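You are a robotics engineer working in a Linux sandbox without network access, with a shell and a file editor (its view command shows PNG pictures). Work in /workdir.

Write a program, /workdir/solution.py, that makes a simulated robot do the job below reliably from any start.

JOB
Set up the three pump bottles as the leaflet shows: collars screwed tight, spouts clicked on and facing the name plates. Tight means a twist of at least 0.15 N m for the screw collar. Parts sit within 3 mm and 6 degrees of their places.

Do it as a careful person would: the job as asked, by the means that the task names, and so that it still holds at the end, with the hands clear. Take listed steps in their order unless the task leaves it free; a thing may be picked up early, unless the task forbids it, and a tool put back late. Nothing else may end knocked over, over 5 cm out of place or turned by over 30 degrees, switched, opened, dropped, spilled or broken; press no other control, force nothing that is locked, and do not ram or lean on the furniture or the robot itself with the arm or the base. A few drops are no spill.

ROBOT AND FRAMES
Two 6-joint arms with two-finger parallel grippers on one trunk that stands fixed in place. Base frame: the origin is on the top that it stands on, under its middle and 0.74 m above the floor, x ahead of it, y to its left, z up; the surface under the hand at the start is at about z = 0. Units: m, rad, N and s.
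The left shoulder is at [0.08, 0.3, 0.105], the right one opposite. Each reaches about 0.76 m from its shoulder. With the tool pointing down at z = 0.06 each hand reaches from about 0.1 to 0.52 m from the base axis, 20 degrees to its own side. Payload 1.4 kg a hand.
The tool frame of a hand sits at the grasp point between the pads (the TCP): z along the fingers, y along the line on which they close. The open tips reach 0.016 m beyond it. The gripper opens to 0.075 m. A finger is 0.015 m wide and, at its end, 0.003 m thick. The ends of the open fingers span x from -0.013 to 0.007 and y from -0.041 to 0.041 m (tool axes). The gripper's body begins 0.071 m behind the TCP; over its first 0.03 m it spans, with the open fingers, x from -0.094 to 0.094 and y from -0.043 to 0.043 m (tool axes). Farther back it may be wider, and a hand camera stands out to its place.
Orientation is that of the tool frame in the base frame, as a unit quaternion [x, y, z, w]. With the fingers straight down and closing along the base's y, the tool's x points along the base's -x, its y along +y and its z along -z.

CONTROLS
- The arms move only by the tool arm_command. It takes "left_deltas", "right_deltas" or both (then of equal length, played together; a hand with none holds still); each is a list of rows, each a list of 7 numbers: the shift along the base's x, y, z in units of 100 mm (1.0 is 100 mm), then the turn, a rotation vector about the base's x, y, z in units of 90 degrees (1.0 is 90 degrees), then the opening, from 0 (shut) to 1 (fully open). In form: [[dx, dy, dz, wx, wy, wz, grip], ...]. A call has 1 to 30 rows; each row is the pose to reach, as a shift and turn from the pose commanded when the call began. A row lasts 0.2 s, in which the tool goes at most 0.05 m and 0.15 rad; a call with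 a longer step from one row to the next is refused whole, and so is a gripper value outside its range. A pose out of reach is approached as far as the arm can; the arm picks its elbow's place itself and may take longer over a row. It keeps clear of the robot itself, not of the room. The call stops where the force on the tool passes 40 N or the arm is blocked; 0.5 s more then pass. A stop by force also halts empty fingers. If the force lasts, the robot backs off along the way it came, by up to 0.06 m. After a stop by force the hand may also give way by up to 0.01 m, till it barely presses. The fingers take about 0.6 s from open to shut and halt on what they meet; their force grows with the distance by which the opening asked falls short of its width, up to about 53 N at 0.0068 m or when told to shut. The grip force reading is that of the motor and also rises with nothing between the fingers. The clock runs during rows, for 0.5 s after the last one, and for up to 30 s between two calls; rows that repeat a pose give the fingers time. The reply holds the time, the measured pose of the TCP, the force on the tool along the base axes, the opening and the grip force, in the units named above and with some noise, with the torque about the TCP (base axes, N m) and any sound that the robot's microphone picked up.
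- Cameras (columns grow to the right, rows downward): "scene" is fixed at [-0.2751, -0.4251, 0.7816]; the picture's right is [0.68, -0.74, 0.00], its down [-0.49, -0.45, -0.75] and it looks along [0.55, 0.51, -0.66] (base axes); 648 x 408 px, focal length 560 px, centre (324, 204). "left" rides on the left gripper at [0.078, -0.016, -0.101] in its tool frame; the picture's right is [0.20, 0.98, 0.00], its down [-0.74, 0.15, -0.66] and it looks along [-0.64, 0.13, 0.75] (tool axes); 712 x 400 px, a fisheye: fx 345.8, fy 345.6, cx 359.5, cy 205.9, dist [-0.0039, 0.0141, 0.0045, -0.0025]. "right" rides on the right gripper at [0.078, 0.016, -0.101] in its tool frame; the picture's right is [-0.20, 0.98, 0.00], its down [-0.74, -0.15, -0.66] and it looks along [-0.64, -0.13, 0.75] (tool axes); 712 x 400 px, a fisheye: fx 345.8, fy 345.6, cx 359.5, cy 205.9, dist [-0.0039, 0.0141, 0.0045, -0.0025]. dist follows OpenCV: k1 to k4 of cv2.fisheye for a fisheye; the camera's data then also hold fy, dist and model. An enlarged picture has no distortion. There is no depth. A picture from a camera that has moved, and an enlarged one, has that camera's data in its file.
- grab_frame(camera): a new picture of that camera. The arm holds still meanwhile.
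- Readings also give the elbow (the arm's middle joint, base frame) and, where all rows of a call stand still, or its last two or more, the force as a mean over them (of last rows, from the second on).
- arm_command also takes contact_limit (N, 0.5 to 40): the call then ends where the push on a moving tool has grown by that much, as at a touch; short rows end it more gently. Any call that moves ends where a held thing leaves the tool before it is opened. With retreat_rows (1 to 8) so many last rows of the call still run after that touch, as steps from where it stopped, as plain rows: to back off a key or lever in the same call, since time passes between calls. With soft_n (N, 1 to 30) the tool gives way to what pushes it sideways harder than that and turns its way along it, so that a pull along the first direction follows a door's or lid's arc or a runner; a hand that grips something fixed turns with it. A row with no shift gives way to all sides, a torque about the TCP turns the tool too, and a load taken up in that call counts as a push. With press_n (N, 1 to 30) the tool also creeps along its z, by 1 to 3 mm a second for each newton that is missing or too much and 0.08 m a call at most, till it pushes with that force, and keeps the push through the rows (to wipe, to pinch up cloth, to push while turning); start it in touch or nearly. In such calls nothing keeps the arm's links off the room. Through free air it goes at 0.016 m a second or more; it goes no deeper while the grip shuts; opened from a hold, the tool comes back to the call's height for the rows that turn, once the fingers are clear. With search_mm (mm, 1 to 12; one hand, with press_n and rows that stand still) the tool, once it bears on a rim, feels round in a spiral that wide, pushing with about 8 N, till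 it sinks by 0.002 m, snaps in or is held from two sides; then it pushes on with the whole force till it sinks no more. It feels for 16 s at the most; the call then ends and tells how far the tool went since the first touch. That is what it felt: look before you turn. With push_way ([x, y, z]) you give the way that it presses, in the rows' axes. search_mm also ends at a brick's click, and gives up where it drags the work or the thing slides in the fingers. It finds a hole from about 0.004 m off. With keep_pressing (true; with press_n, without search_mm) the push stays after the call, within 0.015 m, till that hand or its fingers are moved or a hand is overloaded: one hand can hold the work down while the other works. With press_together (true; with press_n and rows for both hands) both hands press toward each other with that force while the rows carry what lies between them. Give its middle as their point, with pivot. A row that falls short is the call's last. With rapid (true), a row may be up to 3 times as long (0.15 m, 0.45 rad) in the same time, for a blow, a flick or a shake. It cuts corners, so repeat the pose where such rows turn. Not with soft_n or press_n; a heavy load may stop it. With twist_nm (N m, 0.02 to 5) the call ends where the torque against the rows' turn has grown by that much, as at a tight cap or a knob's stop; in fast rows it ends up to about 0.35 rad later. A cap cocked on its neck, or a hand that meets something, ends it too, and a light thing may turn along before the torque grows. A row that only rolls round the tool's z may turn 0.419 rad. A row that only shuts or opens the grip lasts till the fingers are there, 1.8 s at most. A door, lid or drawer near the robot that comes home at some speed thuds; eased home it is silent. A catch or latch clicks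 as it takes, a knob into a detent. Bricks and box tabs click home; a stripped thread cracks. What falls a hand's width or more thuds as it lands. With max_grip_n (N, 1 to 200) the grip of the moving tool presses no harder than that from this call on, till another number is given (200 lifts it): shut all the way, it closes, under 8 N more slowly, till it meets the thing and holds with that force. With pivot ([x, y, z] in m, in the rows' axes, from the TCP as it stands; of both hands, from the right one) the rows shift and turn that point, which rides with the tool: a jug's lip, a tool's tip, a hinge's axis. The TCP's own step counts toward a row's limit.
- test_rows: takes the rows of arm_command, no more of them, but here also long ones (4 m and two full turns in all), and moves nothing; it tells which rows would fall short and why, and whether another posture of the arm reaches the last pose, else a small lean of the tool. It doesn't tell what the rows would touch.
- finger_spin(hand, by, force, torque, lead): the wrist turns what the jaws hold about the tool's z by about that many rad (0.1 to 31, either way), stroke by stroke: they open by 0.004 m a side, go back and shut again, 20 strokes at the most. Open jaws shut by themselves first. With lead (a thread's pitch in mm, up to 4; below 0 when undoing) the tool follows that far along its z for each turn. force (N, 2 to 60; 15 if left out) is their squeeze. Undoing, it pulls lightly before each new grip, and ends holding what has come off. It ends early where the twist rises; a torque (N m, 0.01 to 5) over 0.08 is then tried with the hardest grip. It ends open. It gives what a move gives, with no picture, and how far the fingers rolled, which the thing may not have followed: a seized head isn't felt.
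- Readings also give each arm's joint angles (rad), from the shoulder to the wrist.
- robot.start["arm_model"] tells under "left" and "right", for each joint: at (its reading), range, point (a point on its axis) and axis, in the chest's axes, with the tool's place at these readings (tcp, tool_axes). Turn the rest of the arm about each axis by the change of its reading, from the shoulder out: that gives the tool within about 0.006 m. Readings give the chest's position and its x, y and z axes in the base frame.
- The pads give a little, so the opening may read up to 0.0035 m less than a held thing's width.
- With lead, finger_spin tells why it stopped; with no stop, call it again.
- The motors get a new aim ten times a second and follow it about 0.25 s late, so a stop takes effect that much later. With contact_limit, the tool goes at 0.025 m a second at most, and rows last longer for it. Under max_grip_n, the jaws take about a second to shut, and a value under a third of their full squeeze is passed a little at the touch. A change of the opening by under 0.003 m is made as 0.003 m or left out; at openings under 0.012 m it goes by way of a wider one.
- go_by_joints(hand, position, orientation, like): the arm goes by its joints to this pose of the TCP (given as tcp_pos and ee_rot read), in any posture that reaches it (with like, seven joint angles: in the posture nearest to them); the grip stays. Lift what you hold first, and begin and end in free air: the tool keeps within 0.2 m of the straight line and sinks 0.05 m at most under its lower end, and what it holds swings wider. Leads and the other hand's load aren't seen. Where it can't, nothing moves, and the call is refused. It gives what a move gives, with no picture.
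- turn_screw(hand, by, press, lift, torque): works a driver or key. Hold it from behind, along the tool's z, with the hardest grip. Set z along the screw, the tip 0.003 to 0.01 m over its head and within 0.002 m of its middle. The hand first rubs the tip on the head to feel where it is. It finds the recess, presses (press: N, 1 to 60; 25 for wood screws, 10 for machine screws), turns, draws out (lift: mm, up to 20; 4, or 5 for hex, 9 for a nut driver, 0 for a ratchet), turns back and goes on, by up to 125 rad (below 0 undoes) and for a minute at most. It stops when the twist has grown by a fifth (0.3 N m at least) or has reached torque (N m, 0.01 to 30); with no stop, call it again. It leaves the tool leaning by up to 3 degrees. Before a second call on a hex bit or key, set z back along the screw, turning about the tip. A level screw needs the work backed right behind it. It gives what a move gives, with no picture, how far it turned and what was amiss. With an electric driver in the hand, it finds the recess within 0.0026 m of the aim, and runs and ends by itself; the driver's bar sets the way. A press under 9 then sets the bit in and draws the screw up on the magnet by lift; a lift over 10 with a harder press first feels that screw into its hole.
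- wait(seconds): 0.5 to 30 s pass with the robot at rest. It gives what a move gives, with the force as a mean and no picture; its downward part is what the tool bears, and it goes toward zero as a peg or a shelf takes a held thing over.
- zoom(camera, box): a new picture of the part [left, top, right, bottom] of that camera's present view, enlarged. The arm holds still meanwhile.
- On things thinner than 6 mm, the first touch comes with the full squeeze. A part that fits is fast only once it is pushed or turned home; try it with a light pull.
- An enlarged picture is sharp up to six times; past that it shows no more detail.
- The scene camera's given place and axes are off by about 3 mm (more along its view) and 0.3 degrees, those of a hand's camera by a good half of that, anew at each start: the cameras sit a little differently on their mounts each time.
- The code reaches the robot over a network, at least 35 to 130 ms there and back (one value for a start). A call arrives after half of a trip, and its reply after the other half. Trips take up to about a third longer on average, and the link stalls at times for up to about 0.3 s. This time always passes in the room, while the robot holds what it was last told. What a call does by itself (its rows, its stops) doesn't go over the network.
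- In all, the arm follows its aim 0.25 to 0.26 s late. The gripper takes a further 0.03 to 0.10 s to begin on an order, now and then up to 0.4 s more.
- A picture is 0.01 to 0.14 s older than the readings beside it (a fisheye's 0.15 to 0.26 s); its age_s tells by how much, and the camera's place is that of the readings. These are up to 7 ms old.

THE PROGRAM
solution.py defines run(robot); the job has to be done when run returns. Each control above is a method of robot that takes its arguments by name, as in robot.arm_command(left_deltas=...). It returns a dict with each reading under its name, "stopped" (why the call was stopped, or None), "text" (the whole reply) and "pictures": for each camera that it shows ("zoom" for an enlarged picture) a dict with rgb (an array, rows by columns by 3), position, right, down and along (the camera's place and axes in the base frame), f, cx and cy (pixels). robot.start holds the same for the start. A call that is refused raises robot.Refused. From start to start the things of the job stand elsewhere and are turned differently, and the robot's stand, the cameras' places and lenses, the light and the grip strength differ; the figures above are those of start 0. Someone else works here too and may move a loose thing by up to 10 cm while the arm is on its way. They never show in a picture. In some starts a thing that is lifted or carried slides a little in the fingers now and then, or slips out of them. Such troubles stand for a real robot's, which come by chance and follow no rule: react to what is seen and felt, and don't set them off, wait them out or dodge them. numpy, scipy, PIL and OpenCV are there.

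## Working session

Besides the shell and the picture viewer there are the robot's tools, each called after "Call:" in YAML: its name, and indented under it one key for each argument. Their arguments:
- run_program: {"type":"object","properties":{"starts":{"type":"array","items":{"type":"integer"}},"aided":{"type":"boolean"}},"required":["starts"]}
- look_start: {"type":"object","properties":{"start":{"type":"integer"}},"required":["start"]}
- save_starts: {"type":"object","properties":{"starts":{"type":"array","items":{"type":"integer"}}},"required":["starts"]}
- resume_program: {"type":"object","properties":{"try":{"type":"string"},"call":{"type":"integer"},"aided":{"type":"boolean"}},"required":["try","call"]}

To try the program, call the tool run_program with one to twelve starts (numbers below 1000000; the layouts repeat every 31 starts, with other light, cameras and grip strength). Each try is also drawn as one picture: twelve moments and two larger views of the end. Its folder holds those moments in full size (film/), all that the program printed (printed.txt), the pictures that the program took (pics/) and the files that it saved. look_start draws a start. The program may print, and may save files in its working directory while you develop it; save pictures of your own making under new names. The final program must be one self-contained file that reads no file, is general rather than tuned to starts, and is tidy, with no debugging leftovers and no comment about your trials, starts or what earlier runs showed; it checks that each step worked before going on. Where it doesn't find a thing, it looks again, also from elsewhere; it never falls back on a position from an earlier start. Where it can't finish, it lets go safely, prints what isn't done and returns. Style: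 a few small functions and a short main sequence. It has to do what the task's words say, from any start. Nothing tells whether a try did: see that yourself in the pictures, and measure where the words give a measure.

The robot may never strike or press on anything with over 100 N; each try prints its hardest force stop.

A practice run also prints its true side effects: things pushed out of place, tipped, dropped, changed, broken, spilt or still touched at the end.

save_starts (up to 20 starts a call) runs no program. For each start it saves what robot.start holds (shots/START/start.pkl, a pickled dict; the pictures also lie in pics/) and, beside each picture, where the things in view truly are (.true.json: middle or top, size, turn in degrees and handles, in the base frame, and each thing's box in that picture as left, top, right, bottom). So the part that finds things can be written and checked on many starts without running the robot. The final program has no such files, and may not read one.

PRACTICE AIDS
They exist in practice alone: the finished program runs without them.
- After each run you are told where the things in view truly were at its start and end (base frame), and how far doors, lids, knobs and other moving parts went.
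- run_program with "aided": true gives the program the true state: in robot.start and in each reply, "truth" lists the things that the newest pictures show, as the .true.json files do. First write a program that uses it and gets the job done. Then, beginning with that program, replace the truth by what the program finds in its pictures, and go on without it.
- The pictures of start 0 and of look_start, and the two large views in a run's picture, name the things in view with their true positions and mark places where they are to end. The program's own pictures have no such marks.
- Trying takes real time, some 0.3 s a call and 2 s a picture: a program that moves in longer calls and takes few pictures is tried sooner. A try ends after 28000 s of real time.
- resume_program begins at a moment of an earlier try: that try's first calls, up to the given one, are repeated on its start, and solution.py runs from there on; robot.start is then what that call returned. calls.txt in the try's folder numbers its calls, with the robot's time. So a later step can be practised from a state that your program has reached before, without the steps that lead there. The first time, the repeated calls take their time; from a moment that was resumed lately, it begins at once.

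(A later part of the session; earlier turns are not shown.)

Call:
run_program:
  starts: [68,71,64,73,74,75,76,77]
  aided: true

```text
start 68: the program ran to its end; ended at 1611 s after 534 calls; force stops 0; side effects: none; picture: runs/047_start68/film.png
truly, at the start (base frame, m): blue square bottle middle [0.247, -0.003, 0.052], turned -2.0 degrees; white pump middle [0.399, 0.33, 0.072], turned 84.0 degrees; blue name plate middle [0.329, 0.265, 0.024], turned -96.0 degrees; cream square bottle middle [0.166, -0.147, 0.052], turned -39.0 degrees; white pump middle [0.336, 0.337, 0.072], turned 56.0 degrees; cream name plate middle [0.268, 0.271, 0.024], turned -96.0 degrees; red square bottle middle [0.455, 0.035, 0.052], turned -34.0 degrees; white pump middle [0.275, 0.343, 0.072], turned 84.0 degrees; red name plate middle [0.391, 0.258, 0.024], turned -96.0 degrees; screw collar middle [0.434, 0.127, 0.008], turned 124.0 degrees; pump spout middle [0.179, 0.102, 0.011], turned 115.0 degrees; screw collar middle [0.249, 0.085, 0.008], turned -26.0 degrees; pump spout middle [0.453, -0.103, 0.011], turned 4.0 degrees; screw collar middle [0.177, 0.274, 0.008], turned 107.0 degrees; pump spout middle [0.341, -0.173, 0.011], turned 73.0 degrees; drying rack middle [0.333, 0.294, 0.049], turned 84.0 degrees
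truly, at the end (base frame, m): blue square bottle middle [0.184, 0.141, 0.025], turned 83.0 degrees; white pump middle [0.399, 0.33, 0.072], turned 84.0 degrees; blue name plate middle [0.329, 0.265, 0.024], turned -96.0 degrees; cream square bottle middle [0.166, -0.147, 0.052], turned -39.0 degrees; white pump middle [0.336, 0.337, 0.072], turned 56.0 degrees; cream name plate middle [0.268, 0.271, 0.024], turned -96.0 degrees; red square bottle middle [0.455, 0.035, 0.052], turned -34.0 degrees; white pump middle [0.275, 0.343, 0.072], turned 84.0 degrees; red name plate middle [0.391, 0.258, 0.024], turned -96.0 degrees; screw collar middle [0.434, 0.127, 0.008], turned 124.0 degrees; pump spout middle [0.116, 0.125, 0.009], turned -68.0 degrees; screw collar middle [0.249, 0.085, 0.008], turned -26.0 degrees; pump spout middle [0.453, -0.103, 0.011], turned 4.0 degrees; screw collar middle [0.177, 0.274, 0.008], turned 107.0 degrees; pump spout middle [0.341, -0.173, 0.011], turned 73.0 degrees; large hair roller middle [0.235, 0.545, 0.031], turned 90.0 degrees
                                                                                                                                                                                                                                                                                                                                                                                                                                                                                                                                                                                                                                                                                                                                                                                                                                                                                                                                                                                                                                                                                                                                                                                                                                                                                                                                                                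                                                                                                                                                                                                                                                                                                                                                                                                                                                                                                                                                                                                                                                                                                                                                                                                                                                                                                                                                                                                                                                                                                                                                                                                                                  -

start 71: the program ran to its end; ended at 851 s after 305 calls; force stops 0; side effects: none; picture: runs/047_start71/film.png
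truly, at the start (base frame, m): blue square bottle middle [0.379, -0.218, 0.052], turned -112.0 degrees; white pump middle [0.395, 0.267, 0.072], turned 78.0 degrees; blue name plate middle [0.319, 0.21, 0.024], turned -102.0 degrees; cream square bottle middle [0.116, -0.123, 0.052], turned 82.0 degrees; white pump middle [0.334, 0.28, 0.072], turned 78.0 degrees; cream name plate middle [0.258, 0.223, 0.024], turned -102.0 degrees; red square bottle middle [0.248, -0.29, 0.052], turned 120.0 degrees; white pump middle [0.273, 0.293, 0.072], turned 78.0 degrees; red name plate middle [0.379, 0.197, 0.024], turned -102.0 degrees; screw collar middle [0.149, 0.218, 0.008], turned -123.0 degrees; pump spout middle [0.186, -0.102, 0.011], turned 25.0 degrees; screw collar middle [0.027, 0.114, 0.008], turned -3.0 degrees; pump spout middle [0.42, 0.093, 0.011], turned 103.0 degrees; screw collar middle [0.125, 0.092, 0.008], turned 69.0 degrees; pump spout middle [0.407, -0.029, 0.011], turned 117.0 degrees; large hair roller middle [0.441, 0.428, 0.031], turned 90.0 degrees
truly, at the end (base frame, m): blue square bottle middle [0.303, 0.084, 0.06], turned 90.0 degrees; white pump middle [0.395, 0.267, 0.072], turned 78.0 degrees; blue name plate middle [0.317, 0.213, 0.024], turned -102.0 degrees; cream square bottle middle [0.304, 0.01, 0.06], turned -90.0 degrees; white pump middle [0.334, 0.28, 0.072], turned 78.0 degrees; cream name plate middle [0.258, 0.224, 0.024], turned -102.0 degrees; red square bottle middle [0.303, -0.066, 0.06], turned 90.0 degrees; white pump middle [0.273, 0.293, 0.072], turned 78.0 degrees; red name plate middle [0.379, 0.197, 0.024], turned -102.0 degrees; screw collar middle [0.149, 0.218, 0.008], turned -123.0 degrees; pump spout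 middle [0.186, -0.102, 0.011], turned 25.0 degrees; screw collar middle [0.027, 0.114, 0.008], turned -3.0 degrees; pump spout middle [0.42, 0.093, 0.011], turned 103.0 degrees; screw collar middle [0.125, 0.092, 0.008], turned 69.0 degrees; pump spout middle [0.407, -0.029, 0.011], turned 117.0 degrees; red bath cup middle [0.2, -0.57, 0.017], turned 90.0 degrees
                                                                                                                                                                                                                                                                                                                                                                                                                                                                                                                                                                                                                                                                                                                                                                                                                                                                                                                                                                                                                                                                                                                                                                                                                                                                                                                                                                                                                                                                                                                                                                                                                                                                                                                                                                                                                                                                                                                                                                                                                                                                                                                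                                                                                                                                                                                                                                                                                                                                                                                                                                                                                  -

start 64: the program ran to its end; ended at 962 s after 367 calls; force stops 0; side effects: none; picture: runs/047_start64/film.png
truly, at the start (base frame, m): blue square bottle middle [0.101, -0.109, 0.052], turned -127.0 degrees; blue name plate middle [0.407, 0.142, 0.024], turned -89.0 degrees; cream square bottle middle [0.457, -0.285, 0.052], turned -145.0 degrees; white pump middle [0.406, 0.214, 0.072], turned 91.0 degrees; cream name plate middle [0.345, 0.141, 0.024], turned -89.0 degrees; red square bottle middle [0.326, -0.197, 0.052], turned -2.0 degrees; white pump middle [0.344, 0.213, 0.072], turned 91.0 degrees; red name plate middle [0.469, 0.143, 0.024], turned -89.0 degrees; screw collar middle [0.171, -0.062, 0.008], turned 71.0 degrees; pump spout middle [0.185, 0.169, 0.011], turned 122.0 degrees; screw collar middle [0.465, 0.062, 0.008], turned 137.0 degrees; pump spout middle [0.486, -0.014, 0.011], turned 165.0 degrees; screw collar middle [0.269, 0.132, 0.008], turned 31.0 degrees; pump spout middle [0.496, -0.101, 0.011], turned -46.0 degrees; medium hair roller middle [0.363, 0.311, 0.031], turned 90.0 degrees; small hair roller middle [0.363, 0.378, 0.031], turned 90.0 degrees
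truly, at the end (base frame, m): blue square bottle middle [0.353, 0.036, 0.06], turned 90.0 degrees; white pump middle [0.468, 0.215, 0.072], turned 91.0 degrees; blue name plate middle [0.407, 0.142, 0.024], turned -89.0 degrees; cream square bottle middle [0.353, -0.04, 0.06], turned -90.0 degrees; white pump middle [0.406, 0.214, 0.072], turned 91.0 degrees; cream name plate middle [0.345, 0.141, 0.024], turned -89.0 degrees; red square bottle middle [0.353, -0.114, 0.06], turned -90.0 degrees; white pump middle [0.344, 0.213, 0.072], turned 91.0 degrees; red name plate middle [0.469, 0.143, 0.024], turned -89.0 degrees; screw collar middle [0.137, -0.066, 0.008], turned 75.0 degrees; pump spout middle [0.185, 0.169, 0.011], turned 122.0 degrees; screw collar middle [0.465, 0.062, 0.008], turned 137.0 degrees; pump spout middle [0.486, -0.014, 0.011], turned 165.0 degrees; screw collar middle [0.269, 0.132, 0.008], turned 31.0 degrees; pump spout middle [0.496, -0.101, 0.011], turned -46.0 degrees; toy duck middle [0.21, -0.52, 0.021], turned -60.0 degrees
                                                                                                                                                                                                                                                                                                                                                                                                                                                                                                                                                                                                                                                                                                                                                                                                                                                                                                                                                                                                                                                                                                                                                                                                                                                                                                                                                                         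                                                                                                                                                                                                                                                                                                                                                                                                                                                                                                                                                                                                                                                                                                                                                                                                                                                                                                                                                                                                                                                                                                                                                                                                                         -

start 73: the program ran to its end; ended at 366 s after 109 calls; force stops 0; side effects: none; picture: runs/047_start73/film.png
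truly, at the start (base frame, m): blue square bottle middle [0.444, -0.386, 0.052], turned 35.0 degrees; white pump middle [0.46, 0.137, 0.072], turned 104.0 degrees; blue name plate middle [0.418, 0.052, 0.024], turned -76.0 degrees; cream square bottle middle [0.291, -0.318, 0.052], turned 149.0 degrees; white pump middle [0.4, 0.122, 0.072], turned 104.0 degrees; cream name plate middle [0.358, 0.037, 0.024], turned -76.0 degrees; red square bottle middle [0.121, -0.133, 0.052], turned -1.0 degrees; white pump middle [0.34, 0.106, 0.072], turned 104.0 degrees; red name plate middle [0.478, 0.067, 0.024], turned -76.0 degrees; screw collar middle [0.182, 0.157, 0.008], turned 5.0 degrees; pump spout middle [0.162, -0.326, 0.011], turned -112.0 degrees; screw collar middle [0.21, -0.019, 0.008], turned 174.0 degrees; pump spout middle [0.365, -0.4, 0.011], turned 26.0 degrees; screw collar middle [0.204, 0.053, 0.008], turned -148.0 degrees; pump spout middle [0.467, -0.191, 0.011], turned -95.0 degrees; small hair roller middle [0.363, 0.278, 0.031], turned 90.0 degrees
truly, at the end (base frame, m): blue square bottle middle [0.444, -0.386, 0.052], turned 35.0 degrees; white pump middle [0.46, 0.137, 0.072], turned 104.0 degrees; blue name plate middle [0.418, 0.052, 0.024], turned -76.0 degrees; cream square bottle middle [0.291, -0.318, 0.052], turned 149.0 degrees; white pump middle [0.4, 0.122, 0.072], turned 104.0 degrees; cream name plate middle [0.358, 0.037, 0.024], turned -76.0 degrees; red square bottle middle [0.135, -0.188, 0.025], turned 27.0 degrees; white pump middle [0.34, 0.106, 0.072], turned 104.0 degrees; red name plate middle [0.478, 0.067, 0.024], turned -76.0 degrees; pump spout middle [0.162, -0.326, 0.011], turned -112.0 degrees; screw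 collar middle [0.21, -0.019, 0.008], turned 174.0 degrees; pump spout middle [0.365, -0.4, 0.011], turned 26.0 degrees; screw collar middle [0.204, 0.053, 0.008], turned -148.0 degrees; pump spout middle [0.467, -0.191, 0.011], turned -95.0 degrees; toy duck middle [0.21, -0.62, 0.021], turned -60.0 degrees; orange bath cup middle [0.125, -0.625, 0.017], turned 90.0 degrees
                                                                                                                                                                                                                                                                                                                                                                                                                                                                                                                                                                                                                                                                                                                                                                                                                                                                                                                                                                                                                                                                                                                                                                                                                                                                                                                                                                                                                                                                                                                                                                                                                                                                                                                                                                                                                                                                                                                                                                                                                                                                                                      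                                                                                                                                                                                                                                                                                                                                                                                                                                                                                            -

start 74: the program ran to its end; ended at 737 s after 245 calls; force stops 0; side effects: none; picture: runs/047_start74/film.png
truly, at the start (base frame, m): blue square bottle middle [0.228, -0.173, 0.052], turned 178.0 degrees; white pump middle [0.367, 0.275, 0.072], turned 90.0 degrees; blue name plate middle [0.305, 0.203, 0.024], turned -90.0 degrees; cream square bottle middle [0.175, -0.044, 0.052], turned -55.0 degrees; white pump middle [0.305, 0.275, 0.072], turned 90.0 degrees; cream name plate middle [0.243, 0.203, 0.024], turned -90.0 degrees; red square bottle middle [0.094, -0.092, 0.052], turned -81.0 degrees; white pump middle [0.243, 0.275, 0.072], turned 90.0 degrees; red name plate middle [0.367, 0.203, 0.024], turned -90.0 degrees; screw collar middle [0.43, 0.046, 0.008], turned 95.0 degrees; pump spout middle [0.405, -0.081, 0.011], turned -16.0 degrees; screw collar middle [0.373, 0.118, 0.008], turned 6.0 degrees; pump spout middle [0.143, 0.186, 0.011], turned -114.0 degrees; screw collar middle [0.192, 0.036, 0.008], turned 94.0 degrees; pump spout middle [0.278, -0.305, 0.011], turned 83.0 degrees; medium hair roller middle [0.415, 0.361, 0.015], turned 90.0 degrees
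truly, at the end (base frame, m): blue square bottle middle [0.304, 0.086, 0.06], turned -180.0 degrees; white pump middle [0.367, 0.275, 0.072], turned 90.0 degrees; blue name plate middle [0.305, 0.203, 0.024], turned -90.0 degrees; cream square bottle middle [0.304, 0.01, 0.06], turned -90.0 degrees; white pump middle [0.305, 0.275, 0.072], turned 90.0 degrees; cream name plate middle [0.243, 0.203, 0.024], turned -90.0 degrees; red square bottle middle [0.305, -0.065, 0.06], turned 0.0 degrees; white pump middle [0.243, 0.275, 0.072], turned 90.0 degrees; red name plate middle [0.367, 0.203, 0.024], turned -90.0 degrees; screw collar middle [0.421, 0.049, 0.008], turned 77.0 degrees; pump spout middle [0.405, -0.081, 0.011], turned -16.0 degrees; screw collar middle [0.373, 0.118, 0.008], turned 6.0 degrees; pump spout middle [0.143, 0.186, 0.011], turned -114.0 degrees; screw collar middle [0.192, 0.036, 0.008], turned 94.0 degrees; pump spout middle [0.278, -0.305, 0.011], turned 83.0 degrees; large hair roller middle [0.185, 0.495, 0.031], turned 90.0 degrees
                                                                                                                                                                                                                                                                                                                                                                                                                                                                                                                                                                                                                                                                                                                                                                                                                                                                                                                                                                                                                                                                                                                                                                                                                                                                                                                                                                    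                                                                                                                                                                                                                                                                                                                                                                                                                                                                                                                                                                                                                                                                                                                                                                                                                                                                                                                                                                                                                                                                                                                                                                                                                              -

start 75: the program ran to its end; ended at 1045 s after 392 calls; force stops 0; side effects: none; picture: runs/047_start75/film.png
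truly, at the start (base frame, m): blue square bottle middle [0.279, -0.657, 0.052], turned -161.0 degrees; white pump middle [0.44, -0.083, 0.072], turned 95.0 degrees; blue name plate middle [0.384, -0.16, 0.024], turned -85.0 degrees; cream square bottle middle [0.464, -0.401, 0.052], turned -121.0 degrees; white pump middle [0.378, -0.088, 0.072], turned 95.0 degrees; cream name plate middle [0.322, -0.165, 0.024], turned -85.0 degrees; red square bottle middle [0.411, -0.573, 0.052], turned -171.0 degrees; white pump middle [0.316, -0.093, 0.072], turned 95.0 degrees; red name plate middle [0.446, -0.155, 0.024], turned -85.0 degrees; screw collar middle [0.184, -0.128, 0.008], turned -103.0 degrees; pump spout middle [0.141, -0.471, 0.011], turned 76.0 degrees; screw collar middle [0.114, -0.192, 0.008], turned 32.0 degrees; pump spout middle [0.133, -0.012, 0.011], turned -99.0 degrees; screw collar middle [0.469, -0.326, 0.008], turned -105.0 degrees; pump spout middle [0.154, -0.294, 0.011], turned -99.0 degrees; roller heater middle [0.335, 0.33, 0.045], turned -90.0 degrees
truly, at the end (base frame, m): blue square bottle middle [0.353, -0.264, 0.06], turned 0.0 degrees; white pump middle [0.44, -0.083, 0.072], turned 95.0 degrees; blue name plate middle [0.384, -0.16, 0.024], turned -85.0 degrees; cream square bottle middle [0.354, -0.341, 0.06], turned -90.0 degrees; white pump middle [0.378, -0.088, 0.072], turned 95.0 degrees; cream name plate middle [0.322, -0.165, 0.024], turned -85.0 degrees; red square bottle middle [0.353, -0.415, 0.06], turned -180.0 degrees; white pump middle [0.316, -0.093, 0.072], turned 95.0 degrees; red name plate middle [0.446, -0.155, 0.024], turned -85.0 degrees; screw collar middle [0.184, -0.128, 0.008], turned -103.0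 degrees; pump spout middle [0.141, -0.471, 0.011], turned 76.0 degrees; screw collar middle [0.114, -0.192, 0.008], turned 32.0 degrees; pump spout middle [0.133, -0.012, 0.011], turned -99.0 degrees; screw collar middle [0.467, -0.33, 0.008], turned -101.0 degrees; pump spout middle [0.154, -0.294, 0.011], turned -99.0 degrees; roller heater middle [0.335, 0.33, 0.045], turned -90.0 degrees
                                                                                                                                                                                                                                                                                                                                                                                                                                                                                                                                                                                                                                                                                                                                                                                                                                                                                                                                                                                                                                                                                                                                                                                                                                                                                                                                                                                                                                                                                                                                                                                                                                                                                                                                                                                                                                                                                                                                                                                                                                                                                    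                                                                                                                                                                                                                                                                                                                                                                                                                                                                                                              -

start 76: the program ran to its end; ended at 1880 s after 615 calls; force stops 0; side effects: none; picture: runs/047_start76/film.png
truly, at the start (base frame, m): blue square bottle middle [0.158, 0.169, 0.052], turned -60.0 degrees; white pump middle [0.414, 0.337, 0.072], turned 87.0 degrees; blue name plate middle [0.348, 0.268, 0.024], turned -93.0 degrees; cream square bottle middle [0.19, -0.125, 0.052], turned 135.0 degrees; white pump middle [0.352, 0.34, 0.072], turned 87.0 degrees; cream name plate middle [0.287, 0.271, 0.024], turned -93.0 degrees; red square bottle middle [0.165, 0.051, 0.052], turned -91.0 degrees; white pump middle [0.29, 0.343, 0.072], turned 87.0 degrees; red name plate middle [0.41, 0.265, 0.024], turned -93.0 degrees; screw collar middle [0.231, 0.09, 0.008], turned 113.0 degrees; pump spout middle [0.213, -0.028, 0.011], turned -142.0 degrees; screw collar middle [0.131, -0.043, 0.008], turned 118.0 degrees; pump spout middle [0.336, -0.165, 0.011], turned -67.0 degrees; screw collar middle [0.478, 0.091, 0.008], turned -161.0 degrees; pump spout middle [0.415, -0.112, 0.011], turned -30.0 degrees; drying rack middle [0.35, 0.297, 0.049], turned 87.0 degrees
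truly, at the end (base frame, m): blue square bottle middle [0.354, 0.135, 0.06], turned 90.0 degrees; white pump middle [0.414, 0.337, 0.072], turned 87.0 degrees; blue name plate middle [0.348, 0.268, 0.024], turned -93.0 degrees; cream square bottle middle [0.19, -0.125, 0.052], turned 135.0 degrees; white pump middle [0.352, 0.34, 0.072], turned 87.0 degrees; cream name plate middle [0.287, 0.271, 0.024], turned -93.0 degrees; red square bottle middle [0.148, -0.001, 0.025], turned 12.0 degrees; white pump middle [0.29, 0.343, 0.072], turned 87.0 degrees; red name plate middle [0.41, 0.265, 0.024], turned -93.0 degrees; screw collar middle [0.231, 0.09, 0.008], turned 113.0 degrees; pump spout middle [0.176, -0.067, 0.011], turned 47.0 degrees; screw collar middle [0.126, -0.071, 0.008], turned 137.0 degrees; pump spout middle [0.336, -0.165, 0.011], turned -67.0 degrees; screw collar middle [0.478, 0.091, 0.008], turned -161.0 degrees; pump spout middle [0.415, -0.112, 0.011], turned -30.0 degrees; large hair roller middle [0.235, 0.545, 0.031], turned 90.0 degrees
                                                                                                                                                                                                                                                                                                                                                                                                                                                                                                                                                                                                                                                                                                                                                                                                                                                                                                                                                                                                                                                                                                                                                                                                                                                                                                                                                                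                                                                                                                                                                                                                                                                                                                                                                                                                                                                                                                                                                                                                                                                                                                                                                                                                                                                                                                                                                                                                                                                                                                                                                                                                                  -

start 77: the program ran to its end; ended at 1977 s after 697 calls; force stops 0; side effects: none; picture: runs/047_start77/film.png
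truly, at the start (base frame, m): blue square bottle middle [0.131, -0.096, 0.052], turned -133.0 degrees; white pump middle [0.414, 0.323, 0.072], turned 87.0 degrees; blue name plate middle [0.356, 0.248, 0.024], turned -87.0 degrees; cream square bottle middle [0.437, -0.141, 0.052], turned 66.0 degrees; white pump middle [0.352, 0.32, 0.072], turned 93.0 degrees; cream name plate middle [0.294, 0.245, 0.024], turned -87.0 degrees; red square bottle middle [0.316, -0.106, 0.052], turned 131.0 degrees; white pump middle [0.291, 0.318, 0.072], turned 95.0 degrees; red name plate middle [0.418, 0.252, 0.024], turned -87.0 degrees; screw collar middle [0.214, 0.352, 0.008], turned -40.0 degrees; pump spout middle [0.443, 0.035, 0.011], turned -154.0 degrees; screw collar middle [0.446, 0.166, 0.008], turned 155.0 degrees; pump spout middle [0.252, 0.053, 0.011], turned -168.0 degrees; screw collar middle [0.439, 0.103, 0.008], turned 27.0 degrees; pump spout middle [0.133, 0.107, 0.011], turned 117.0 degrees; drying rack middle [0.354, 0.278, 0.049], turned 93.0 degrees
truly, at the end (base frame, m): blue square bottle middle [0.2, 0.099, 0.025], turned -93.0 degrees; white pump middle [0.414, 0.323, 0.072], turned 87.0 degrees; blue name plate middle [0.356, 0.248, 0.024], turned -87.0 degrees; cream square bottle middle [0.437, -0.141, 0.052], turned 66.0 degrees; white pump middle [0.352, 0.32, 0.072], turned 93.0 degrees; cream name plate middle [0.294, 0.245, 0.024], turned -87.0 degrees; red square bottle middle [0.354, -0.015, 0.06], turned -89.0 degrees; white pump middle [0.291, 0.318, 0.072], turned 95.0 degrees; red name plate middle [0.418, 0.252, 0.024], turned -87.0 degrees; screw collar middle [0.214, 0.352, 0.008], turned -40.0 degrees; pump spout middle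 [0.443, 0.035, 0.011], turned -154.0 degrees; screw collar middle [0.446, 0.166, 0.008], turned 155.0 degrees; pump spout middle [0.247, 0.039, 0.008], turned -126.0 degrees; screw collar middle [0.439, 0.103, 0.008], turned 27.0 degrees; pump spout middle [0.133, 0.107, 0.011], turned 117.0 degrees; large hair roller middle [0.235, 0.545, 0.031], turned 90.0 degrees
                                                                                                                                                                                                                                                                                                                                                                                                                                                                                                                                                                                                                                                                                                                                                                                                                                                                                                                                                                                                                                                                                                                                                                                                                                                                                                                                                                                                                                                                                                                                                                                                                                                                                                                                                                                                                                                                                                                                                                                                                                                                                                             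                                                                                                                                                                                                                                                                                                                                                                                                                                                                                     -
```

```bash
cd /workdir; for r in runs/047_*; do echo == $r; grep 'Trouble\|Giving\|Traceback\|DROPPED\|VERIF\|FOUND\|Not done' $r/printed.txt | cut -c1-200 | head -30; done
```

```text
== runs/047_start64
  54  118.5 DROPPED bottle row 4 [ 346. -149.  152.]
Trouble: the held thing left the tool
  71  165.2   FOUND | TRUE [ 252. -214.   25.] foot 0 yaw -171 tilt 90 est [ 243. -213.]
 111  274.0 DROPPED bottle row 10 [264.   6. 157.]
Trouble: the held thing left the tool
 133  347.0   VERIFY collar 4 | TRUE [137. -66.   8.] foot 0 yaw 75 tilt 0 est [170. -58.]
 136  369.4   VERIFIED True
 151  442.3   FOUND | TRUE [215.  22.  25.] foot 0 yaw 39 tilt 90 est [220.  31.]
Trouble: stopped in row 8 (left hand): the held thing left the tool; the commanded pose is now the measured one
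 217  626.4   FOUND | TRUE [242.  -3.  25.] foot 0 yaw 44 tilt 90 est [247.  -4.]
 288  784.8 DROPPED bottle row 16 [357. -50. 178.]
Trouble: the held thing left the tool
 306  838.4   FOUND | TRUE [331. -24.  78.] foot 16 yaw -104 tilt 39 est [326. -18.]
Not done: pump (blue), pump (cream), pump (red), collar (blue), collar (cream), collar (red), spout (blue), spout (cream), spout (red), name plate (blue), name plate (cream), name plate (red), tighten
== runs/047_start68
  34   86.8 DROPPED bottle row 19 [312. 128. 155.]
Trouble: the held thing left the tool
  53  147.3   VERIFY spout 3 | TRUE [116. 125.   9.] foot -10 yaw -68 tilt 90 est [168.  97.]
  57  180.0   VERIFIED False
  80  267.7   FOUND | TRUE [184. 141.  25.] foot 0 yaw 83 tilt 90 est [178. 143.]
Trouble: found no spout
Trouble: found no spout
Trouble: found no spout
Trouble: found no spout
Trouble: found no spout
Trouble: found no spout
Trouble: found no spout
Giving up: found no spout
Not done: bottle (blue), bottle (cream), bottle (red), pump (blue), pump (cream), pump (red), collar (blue), collar (cream), collar (red), spout (blue), spout (cream), spout (red), name plate (blue), 
== runs/047_start71
  47  102.9 DROPPED bottle row 5 [ 296. -183.  147.]
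Trouble: the held thing left the tool
  64  152.2   FOUND | TRUE [ 286. -218.   52.] foot 0 yaw 111 tilt 0 est [ 289. -221.]
 102  243.4 DROPPED bottle row 5 [185. -36. 145.]
Trouble: the held thing left the tool
 121  306.0   FOUND | TRUE [ 85. -44.  41.] foot -1 yaw 68 tilt 69 est [109. -55.]
Trouble: the bottle is not where it was
 148  391.3   VERIFY bottle 2 | TRUE [ 257. -179.   25.] foot 0 yaw -22 tilt 90 est [ 257. -200.]
 151  394.6   VERIFIED False
 151  394.6   VERIFY spout 4 | TRUE [407. -29.  11.] foot 0 yaw 117 tilt 0 est [398. -37.]
 155  407.7   VERIFIED True
 168  456.1   FOUND | TRUE [ 257. -179.   25.] foot 0 yaw -22 tilt 90 est [ 262. -175.]
 226  580.7   VERIFY spout 6 | TRUE [ 186. -102.   11.] foot 0 yaw 25 tilt 0 est [185. -91.]
 229  585.9   VERIFIED True
 238  609.8 DROPPED bottle row 17 [316. 103. 211.]
Trouble: the held thing left the tool
 255  663.8   VERIFY spout 3 | TRUE [ 186. -102.   11.] foot 0 yaw 25 tilt 0 est [185. -91.]
 258  684.6   VERIFIED True
 275  776.3   FOUND | TRUE [334. 174.  54.] foot 4 yaw -71 tilt 60 est [338. 182.]
Not done: pump (blue), pump (cream), pump (red), collar (blue), collar (cream), collar (red), spout (blue), spout (cream), spout (red), name plate (blue), name plate (cream), name plate (red), tighten
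== runs/047_start73
  58  153.9 DROPPED bottle row 2 [ 140. -134.  129.]
Trouble: the held thing left the tool
  77  224.3   FOUND | TRUE [ 135. -188.   25.] foot 0 yaw 27 tilt 90 est [ 140. -192.]
Trouble: too near to the robot itself
Trouble: too near to the robot itself
Trouble: the bottle is out of reach
Trouble: the bottle is out of reach
Trouble: the bottle is out of reach
Trouble: the bottle is out of reach
Trouble: the bottle is out of reach
Giving up: the bottle is out of reach
Not done: bottle (blue), bottle (cream), bottle (red), pump (blue), pump (cream), pump (red), collar (blue), collar (cream), collar (red), spout (blue), spout (cream), spout (red), name plate (blue), 
== runs/047_start74
  32   71.8 DROPPED bottle row 8 [184. -96. 184.]
Trouble: the held thing left the tool
  65  224.5   FOUND | TRUE [ 218. -113.   49.] foot -1 yaw -90 tilt 55 est [ 218. -113.]
 115  349.2 DROPPED bottle row 3 [177.   4. 129.]
Trouble: the held thing left the tool
 133  404.6   FOUND | TRUE [181. -28.  52.] foot 0 yaw -49 tilt 0 est [175. -28.]
 166  487.9 DROPPED bottle row 12 [327.  35. 226.]
Trouble: the held thing left the tool
 184  546.6   VERIFY collar 4 | TRUE [421.  49.   8.] foot 0 yaw 77 tilt 0 est [425.  44.]
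 187  567.2   VERIFIED True
 198  619.8   FOUND | TRUE [450.  -4.  25.] foot 0 yaw 54 tilt 90 est [451.   2.]
Not done: pump (blue), pump (cream), pump (red), collar (blue), collar (cream), collar (red), spout (blue), spout (cream), spout (red), name plate (blue), name plate (cream), name plate (red), tighten
== runs/047_start75
  85  196.8 DROPPED bottle row 5 [ 397. -352.  146.]
Trouble: the held thing left the tool
 101  237.1   FOUND | TRUE [ 488. -384.   25.] foot 0 yaw -102 tilt 90 est [ 493. -384.]
Trouble: stopped in row 9 (right hand): the held thing left the tool; the commanded pose is now the measured one
 166  451.0   FOUND | TRUE [ 167. -383.   25.] foot 0 yaw -21 tilt 90 est [ 171. -376.]
 209  546.6 DROPPED bottle row 19 [ 366. -288.  219.]
Trouble: the held thing left the tool
 242  666.3   FOUND | TRUE [ 499. -266.   25.] foot 0 yaw -102 tilt 90 est [ 499. -260.]
 242  666.3   VERIFY collar 3 | TRUE [ 467. -330.    8.] foot 0 yaw -102 tilt 0 est [ 470. -325.]
 245  687.4   VERIFIED True
 303  816.8 DROPPED bottle row 5 [ 382. -452.  153.]
Trouble: the held thing left the tool
 335  921.0   FOUND | TRUE [ 487. -479.   25.] foot 0 yaw 7 tilt 90 est [ 496. -477.]
Not done: pump (blue), pump (cream), pump (red), collar (blue), collar (cream), collar (red), spout (blue), spout (cream), spout (red), name plate (blue), name plate (cream), name plate (red), tighten
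== runs/047_start76
  37   85.9 DROPPED bottle row 3 [226. 145. 144.]
Trouble: the held thing left the tool
  70  240.4   FOUND | TRUE [115. 163.  25.] foot 0 yaw -109 tilt 90 est [105. 169.]
 131  391.5 DROPPED bottle row 16 [285.   3. 156.]
Trouble: the held thing left the tool
 150  449.0   VERIFY spout 3 | TRUE [176. -67.  11.] foot 0 yaw 47 tilt 180 est [222. -36.]
 153  475.6   VERIFIED False
 168  538.3   FOUND | TRUE [148.  -1.  25.] foot 0 yaw 12 tilt 90 est [140.   2.]
 168  538.3   VERIFY collar 5 | TRUE [126. -71.   8.] foot 0 yaw 137 tilt 0 est [131. -40.]
 171  559.4   VERIFIED True
Trouble: found no spout
Trouble: found no spout
Trouble: found no spout
Trouble: found no spout
Trouble: found no spout
Trouble: found no spout
Trouble: found no spout
Giving up: found no spout
Not done: bottle (cream), bottle (red), pump (blue), pump (cream), pump (red), collar (blue), collar (cream), collar (red), spout (blue), spout (cream), spout (red), name plate (blue), name plate (cre
== runs/047_start77
Trouble: stopped in row 7 (right hand): the held thing left the tool; the commanded pose is now the measured one
  48  106.2 DROPPED bottle row 1 [ 319. -100.  122.]
Trouble: the held thing left the tool
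  65  155.7   FOUND | TRUE [ 256. -155.   25.] foot 0 yaw 129 tilt 90 est [ 251. -165.]
 113  285.0   VERIFY spout 3 | TRUE [133. 107.  11.] foot 0 yaw 117 tilt 0 est [121.  98.]
 117  298.0   VERIFIED True
 147  353.8 DROPPED bottle row 13 [321.  99. 157.]
Trouble: the held thing left the tool
 164  402.9   FOUND | TRUE [200.  99.  25.] foot 0 yaw -93 tilt 90 est [223.  97.]
 164  402.9   VERIFY spout 3 | TRUE [247.  39.   8.] foot -14 yaw -126 tilt 72 est [256.  38.]
 167  424.9   VERIFIED False
Trouble: found no spout
 307  837.8   VERIFY bottle 3 | TRUE [200.  99.  25.] foot 0 yaw -93 tilt 90 est [223.  97.]
 310  849.8   VERIFIED False
 324  912.9   FOUND | TRUE [200.  99.  25.] foot 0 yaw -93 tilt 90 est [194. 100.]
Trouble: found no spout
Trouble: found no spout
Trouble: found no spout
Trouble: found no spout
Trouble: found no spout
Trouble: found no spout
Giving up: found no spout
Not done: bottle (blue), bottle (cream), pump (blue), pump (cream), pump (red), collar (blue), collar (cream), collar (red), spout (blue), spout (cream), spout (red), name plate (blue), name plate (cr
```

```bash
cd /workdir; wc -l src/*.py; cat src/h_task.py
```

```text
   94 src/a_geometry.py
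  209 src/b_shapes.py
   96 src/c_belief.py
  184 src/d_vision.py
  158 src/e_arm.py
  216 src/f_world.py
  231 src/g_motion.py
  343 src/h_task.py
  153 src/i_job.py
 1684 total
# ---------------------------------------------------------------- handling parts

class Seat(collections.namedtuple('Seat', 'parent rest clear gates')):
    """Where a part belongs on its parent, and the height over that at which it is well clear.

    Each gate is the height of a rim that it has to pass, how deep it then sinks, and its play there."""

    def pose(self, height=0):
        return raised(self.parent.pose() @ self.rest if self.parent else self.rest, height)

    def height(self, thing):
        return (thing.pose() - self.pose())[2, 3]


SPIRAL = .7 * np.sqrt(np.r_[0, :14]) * np.exp(2.4j * np.arange(15))
PITCH, SCREWED, THREAD = .003 / (2 * np.pi), .0928, 4 * np.pi


class Worker(Mover):
    origin = target = None

    def survey(self):
        """Find everything, and let each arm learn its errors from views of the tray."""
        self.search(self.things[:3])
        for arm, thing in itertools.product(self.arms, (self.tray, self.rack)):
            self.look(self.view([arm], thing.halo()))
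        self.search(self.things)

    def search(self, wanted):
        """Look from ever new places until none of these things is lost, or keeps failing to show."""
        unseen = []
        for _ in range(14):
            for thing in self.known():
                if thing.misses > 2 and thing.parent is None:
                    self.verify(thing)
            if all(thing.known() for thing in wanted):
                return
            if len(unseen) < 8:
                unseen = lattice(self.region(), .015, .01)
                unseen = unseen[gaps(np.c_[unseen, unseen[:, 2]], self.solids()) > .005]
                picture = self.look()
            else:
                picture = self.look(self.view(self.arms, unseen))
            self.discover(picture)
            unseen = unseen[~self.covered(picture, unseen)]
            for thing in [thing for thing in self.lost() if not thing.sought.upright][:1]:
                for merit, T in self.traces(picture, thing, self.region())[:1]:
                    if merit > .55:
                        self.examine(thing, apply(T, thing.shape.middle[None])[0])
        raise Trouble(f'found no {self.lost()[0].name}')

    def examine(self, thing, point, reach=.06):
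        """Find out if and how a fallen thing lies near the point, which takes views from three sides.

        A guess that is upside down has its top out of sight, so it has to agree the better."""
        shots, guesses = [], []
        for k in range(3):
            arm = self.view(self.arms, point + (reach - .02) * FACES, [view for _, view in shots])
            self.look(arm)
            picture = self.shoot(arm, point, reach + .04)
            shots.append((picture, inv(picture.pose())))
            guesses += [(k, T) for _, T in self.traces(picture, thing, point[:2] + [[-reach], [reach]])[:6]]
        results = [self.reconcile(shots[k:] + shots[:k], thing.sought, T) for k, T in guesses]
        merit, T = max(results + [(0, np.eye(4))], key=lambda result: result[0] + .08 * result[1][2, 2])
        if merit > (.7 if thing.tints else .6):
            thing.put(None, T, doubt(2, 2, 2, 2))
            self.measure(picture, thing)

    def turn_costs(self, arm, seat):
        """The cost of putting the held thing on the seat, for each way that it may be turned there."""
        thing = arm.held
        return self.ease(arm, thing, seat.pose() @ thing.shape.turns @ inv(thing.seen_from(arm)()), seat.clear, -.003)

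    def plan(self, thing, seat, start=None):
        """The least cost of taking the thing to the seat, from its place or another, with the arm and the grasp."""
        shape = thing.shape
        if start is None and thing.parent in self.arms:
            return self.turn_costs(thing.parent, seat).min(), thing.parent, None
        ends = ((thing if start is None else start).pose() @ shape.lean, shape.rise), (seat.pose(), seat.clear)
        grasps = shape.grasps[:len(TILTS)] if is_upright(ends[0][0]) else shape.grasps
        here, there = (np.array([self.ease(arm, thing, T @ grasps, rise) for arm in self.arms]) for T, rise in ends)
        total = here + (there.min(-1, keepdims=True) if shape.symmetric else there)
        total += .5 * np.array([norm(arm.q - PARKED) < .2 for arm in self.arms])[:, None, None]
        k, *grasp = np.unravel_index(total.argmin(), total.shape)
        return total.min(), self.arms[k], grasps[tuple(grasp)]

    def spare_seats(self, thing):
        """Some free places for the thing: a plate or pump stands in the rack, the rest on the table.

        What has fallen over may also be laid down."""
        shape, spots = thing.shape, lattice(self.home[:2, 3] + [[-.2, -.25], [.12, .25]], .02, .02)
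        spots = self.rng.permutation(spots[gaps(np.c_[spots, np.full(len(spots), .07)], self.solids(thing)) > 0])
        places = [at(x, y, 0, self.rng.uniform(0, 2 * np.pi)) for x, y, _ in spots[:80]]
        seats = [Seat(None, place, .02, []) for place in places]
        if shape in (PLATE, PUMP):
            seats = ([Seat(self.rack, slot, .025, [(.01, .006, .001)]) for slot in RACK_SLOTS] if shape is PLATE else
                     [Seat(self.rack, hole, .103, [(.088, .007, .004)]) for hole in RACK_HOLES])
            taken = [other.pose() for other in self.known() if other.parent is self.rack and other is not thing]
            seats = [seat for seat in seats if all(norm((T - seat.pose())[:2, 3]) > .03 for T in taken)]
        if not is_upright(thing.pose()):
            seats += [Seat(None, place @ shape.tipped(0, 90 * DEG), .02, []) for place in places]
        return seats

    def stopover(self, thing, seat):
        """A place where the thing can be taken up anew, in a way that suits the seat, or else stands."""
        def cost(spare):
            there = self.plan(thing, spare)[0]
            return there if np.isinf(there) else there + min(self.plan(thing, seat, spare)[0], 60 - 20 * is_upright(spare.rest))
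        return min(self.spare_seats(thing), key=cost)

    def make_room(self, thing):
        """Set the loose part that is nearest to the thing aside, far from it."""
        loose = [other for other in self.known() if other.parent is None and other is not thing and isinstance(other.shape, Part)]
        near = [other for other in loose if norm(other.middle() - thing.middle()) < .13]
        if not near:
            raise Trouble(f'the {thing.name} is out of reach')
        other = min(near, key=lambda other: gaps(placed(raised(thing.pose(), .02), thing.shape.balls), other.solids()).min())
        self.move(other, min(self.spare_seats(other), key=lambda seat: (
            self.plan(other, seat)[0] + 20 * (norm(seat.pose()[:3, 3] - thing.middle()) < .18))))

    def regrasp(self, thing, seat):
        """Make it easier to take the thing to the seat."""
        spare = self.stopover(thing, seat)
        if np.isinf(self.plan(thing, spare)[0]):
            self.make_room(thing)
        else:
            self.move(thing, spare)

    def spot(self, arm, thing, slack=None):
        """Measure the thing with the arm's camera, or the scene's.  False if its place shows without it."""
        verdicts, slack = [], slack if slack is not None else NUDGED if thing.parent else PUSHED
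        for point in None, thing.middle():
            verdicts.append(self.look(arm, point, slacks={thing: slack}).found[thing])
            if verdicts[-1]:
                return True
        return False not in verdicts

    def inspect(self, arm, thing, slack=None):
        if not self.spot(arm, thing, slack):
            raise Trouble(f'the {thing.name} is not where it was', thing)

    def verify(self, thing):
        """Look for a missing thing from a good place.  What isn't there, it or what bears it, is lost."""
        arm = self.view([arm for arm in self.arms if arm.held] or self.arms, thing.halo())
        for suspect in thing.base(), thing:
            there, suspect.misses = self.spot(arm, suspect), 0
            if not there:
                return self.lose(suspect)

    def approach(self, arm, thing, grasp):
        """Bring the open fingers around the thing, from above and along its sides."""
        across, arm.opening = (thing.pose() @ grasp)[:3, 1], thing.shape.gape
        back = BACK * unit([0, 0, 1] - across * (0 if is_upright(thing.pose(), 3) else across[2]))
        self.travel(arm, arm.joints_for(pose(back) @ thing.pose() @ grasp))
        self.inspect(arm, thing)
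        self.look(arm, thing.middle())
        self.glide(arm, arm.pose(), pose(.7 * back) @ thing.pose() @ grasp, thing.pose() @ grasp, speed=.25)

    def clasp(self, arm, thing, grasp, force):
        """Centre the fingers on the thing and shut them."""
        shape = thing.shape
        for _ in range(3):
            self.inspect(arm, thing)
            goal = pose((thing.pose() @ shape.centre)[:3, 3])
            if self.settle(arm, goal, inv(thing.pose() @ grasp) @ goal, doubt(.8, .7, 1, 5 if shape.round else 1.5)):
                break
        self.grip(arm, 0, force)
        if abs(arm.width - shape.width + .001) > .004:
            raise Trouble(f'no hold on the {thing.name}')

    def hold(self, arm, thing, grasp):
        """From now on the thing rides with the hand, which has centred and squared it."""
        shape, arm.held = thing.shape, thing
        thing.attach(arm, doubt(1, .5, 1, 2))
        self.belief.fade(thing.block, shape.seen, doubt(tilt=.1))
        square = shape.centre @ at(yaw=np.arctan2(-grasp[0, 1], grasp[1, 1]))
        self.belief.pin(lambda X: inv(square) @ grasp @ thing.seen_from(arm)(X) @ square,
                        np.array([1, .3 * MM, 1, (2.5 if shape is PLATE else .4) * DEG, 1, .5 * DEG if shape is BOTTLE else 1]))

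    def pick(self, arm, thing, grasp):
        self.approach(arm, thing, thing.shape.lean @ grasp)
        self.clasp(arm, thing, thing.shape.lean @ grasp, thing.shape.force)
        self.hold(arm, thing, grasp)
        self.lift(arm, thing.shape.rise)

    def check_hold(self, arm, jolt=1):
        """Measure how the held thing sits in the fingers, where its foot may have shifted by some mm."""
        thing = arm.held
        thing.loosen(jolt * thing.shape.seen * doubt(.3, .3, min(2, .06 / thing.shape.centre[2, 3]), .5))
        if self.look(arm, thing.middle()).found[thing] is False or arm.width < thing.shape.width - .005:
            raise Trouble(f'the {thing.name} has slipped')

    def aim(self, arm, seat, height):
        """The tool pose that holds the thing at that height over its seat."""
        return seat.pose(height) @ inv(arm.held.seen_from(arm)())

    def carry(self, arm, seat):
        """Take the held thing over its seat, turned as suits the arm best.  Returns the seat so turned."""
        thing = arm.held
        self.check_hold(arm)
        costs = self.turn_costs(arm, seat)
        if np.isinf(costs.min()):
            raise Trouble('out of reach')
        seat = seat._replace(rest=seat.rest @ thing.shape.turns[costs.argmin()])
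        self.travel(arm, arm.joints_for(self.aim(arm, seat, seat.clear)))
        found = self.look(arm).found
        if seat.parent and not found[seat.parent.base()]:
            self.inspect(None, seat.parent.base())
        self.check_hold(arm)
        return seat

    def line_up(self, arm, seat, rim, tolerance, offset):
        """Hold the thing just over the rim, off its middle by the offset x + iy."""
        self.glide(arm, arm.pose(), self.aim(arm, seat, rim + .006), speed=.2)
        shift = at(offset.real, offset.imag)
        self.look(None, seat.pose(rim)[:3, 3], .06)
        for _ in range(3):
            self.check_hold(arm, .15)
            if self.settle(arm, shift @ seat.pose(rim), arm.held.seen_from(arm)(), tolerance, .004):
                break

    def enter(self, arm, seat, rim, depth, play):
        """Let the held thing sink that deep past the rim, trying all around if it is blocked."""
        tolerance = doubt(play / MM / 3, 1.5, 1, 5 if arm.held.shape.round else 1)
        for offset in SPIRAL * play * np.exp(2j * np.pi * self.rng.random()):
            self.line_up(arm, seat, rim, tolerance, offset)
            for _ in range(2):
                if seat.height(arm.held) > rim - .7 * depth:
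                    self.sink(arm, seat.height(arm.held) - rim + depth)
            self.check_hold(arm)
            if seat.height(arm.held) < rim - depth / 2:
                return
            arm.held.loosen(doubt(tilt=.7))
            for bearer in filter(None, (seat.parent, seat.parent.parent)):
                bearer.loosen(doubt(.5))
            self.belief.fade(arm.wobble, 1, 2 * WOBBLE)
        raise Trouble(f'the {arm.held.name} does not go in')

    def lower(self, arm, seat):
        """Let the held thing down on its seat."""
        for push in 0, 0, 2, 5, 8:
            height = seat.height(arm.held)
            if height < .002:
                return
            self.glide(arm, arm.pose(), self.aim(arm, seat, max(height - .04, 0)), speed=.2, push=push)
            self.check_hold(arm)
        if seat.height(arm.held) > .007:
            raise Trouble(f'the {arm.held.name} does not go down')

    def click(self, arm):
        for push in range(10, 40, 5):
            if not self.snapped:
                self.press(arm, push)
        if not self.snapped:
            raise Trouble('the spout does not click on')

    def leave(self, thing, seat):
        thing.put(seat.parent, seat.rest, doubt(1, .7, .5, 2))

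    def release(self, arm, seat):
        thing, arm.held = arm.held, None
        self.grip(arm, thing.shape.gape - .003)
        self.leave(thing, seat)
        self.lift(arm)
        self.inspect(arm, thing, SLID)
        if seat.height(thing) > .0025 and is_upright(seat.rest):
            raise Trouble(f'the {thing.name} does not sit right')

    def move(self, thing, seat):
        """Take the thing to the seat."""
        if thing.parent not in self.arms:
            cost, arm, grasp = self.plan(thing, seat)
            if np.isinf(cost):
                raise Trouble(f'the {thing.name} is out of reach')
            self.origin = Seat(thing.parent, thing.rest, 0, [])
            self.pick(arm, thing, grasp)
        arm, self.target, self.snapped = thing.parent, seat, False
        seat = self.carry(arm, seat)
        for gate in seat.gates:
            self.enter(arm, seat, *gate)
        if thing.shape is SPOUT and seat.parent:
            self.click(arm)
        else:
            self.lower(arm, seat)
        self.release(arm, seat)

    def longest_stroke(self, collar):
        """The arm that can turn the collar farthest in one go, its first grasp and the angle."""
        circles = COLLAR.centre @ pointing(np.arange(270, -270, -10) * DEG, TILTS[4:9, None]) @ at(z=-.007)
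        strokes = [(arm, run[2:-1]) for arm in self.arms for circle in circles
                   for run in np.split(circle, np.flatnonzero(np.isinf(self.ease(arm, collar, collar.pose() @ circle, 0))))]
        arm, grasps = max(strokes, key=lambda stroke: len(stroke[1]))
        if len(grasps) < 5:
            raise Trouble('the collar is out of reach')
        return arm, grasps[0], min(len(grasps) - 1, 17) * 10 * DEG

    def wind(self, arm, collar, span):
        """Turn the gripped collar clockwise by up to that angle.  Returns the angle, and whether it got tight.

        The last of the thread goes in small steps, after each of which the twist is read.  The joints' friction
        shows in it, so it has to pass the twist wanted by far, or by less for several steps."""
        axis, start = collar.pose(), arm.pose()
        free, angle, excess = (collar.rest[2, 3] - SCREWED) / PITCH - 20 * DEG, 0, 0
        for _ in range(16):
            goal = min(span, max(angle + 5 * DEG, free))
            angles = np.linspace(angle, goal, 2 + int((goal - angle) / .2))
            tools = axis @ at(z=-PITCH * angles, yaw=-angles) @ inv(axis) @ start
            try:
                self.glide(arm, *tools, speed=.9, push=4, twist_nm=.2 if len(angles) > 2 else 1)
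            except Trouble as stop:
                if 'torque grew' not in str(stop):
                    raise
                free = 0
            angle = -heading(arm.pose() @ inv(start))
            excess = max(0, excess + self.reply[arm.name + '_ft_torque'][2] - .25)
            if excess > .12 or goal == span:
                break
        return angle, excess > .12

    def stroke(self, arm, collar, grasp, span):
        """Grip the collar, turn it, let go and swing back.  True once it is tight."""
        self.clasp(arm, collar, grasp, 60)
        angle, tight = self.wind(arm, collar, span)
        self.grip(arm, COLLAR.gape)
        collar.rest = raised(collar.rest, -PITCH * angle)
        collar.loosen(doubt(0, .4))
        collar.parent.loosen(doubt(.5, 0, 0, 1.5))
        self.tray.loosen(doubt(.5, 0, 0, .3))
        self.glide(arm, arm.pose(), *collar.pose() @ at(yaw=np.linspace(-angle, 0, 2 + int(abs(angle) / .2))) @ grasp, speed=.9)
        return tight

    def screw(self, collar, bottle):
        """Turn the collar until it is tight and seen to be down."""
        if collar.parent is not bottle:
            collar.put(bottle, at(z=SCREWED + PITCH * THREAD), doubt(.2, .5, .3))
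        arm, grasp, span = self.longest_stroke(collar)
        self.approach(arm, collar, grasp)
        for _ in range(int(THREAD / span) + 4):
            if self.stroke(arm, collar, grasp, span):
                self.inspect(arm, collar)
                if collar.seen_from(bottle)()[2, 3] < SCREWED + .0015:
                    return self.lift(arm)
        raise Trouble('the collar does not get tight')
```

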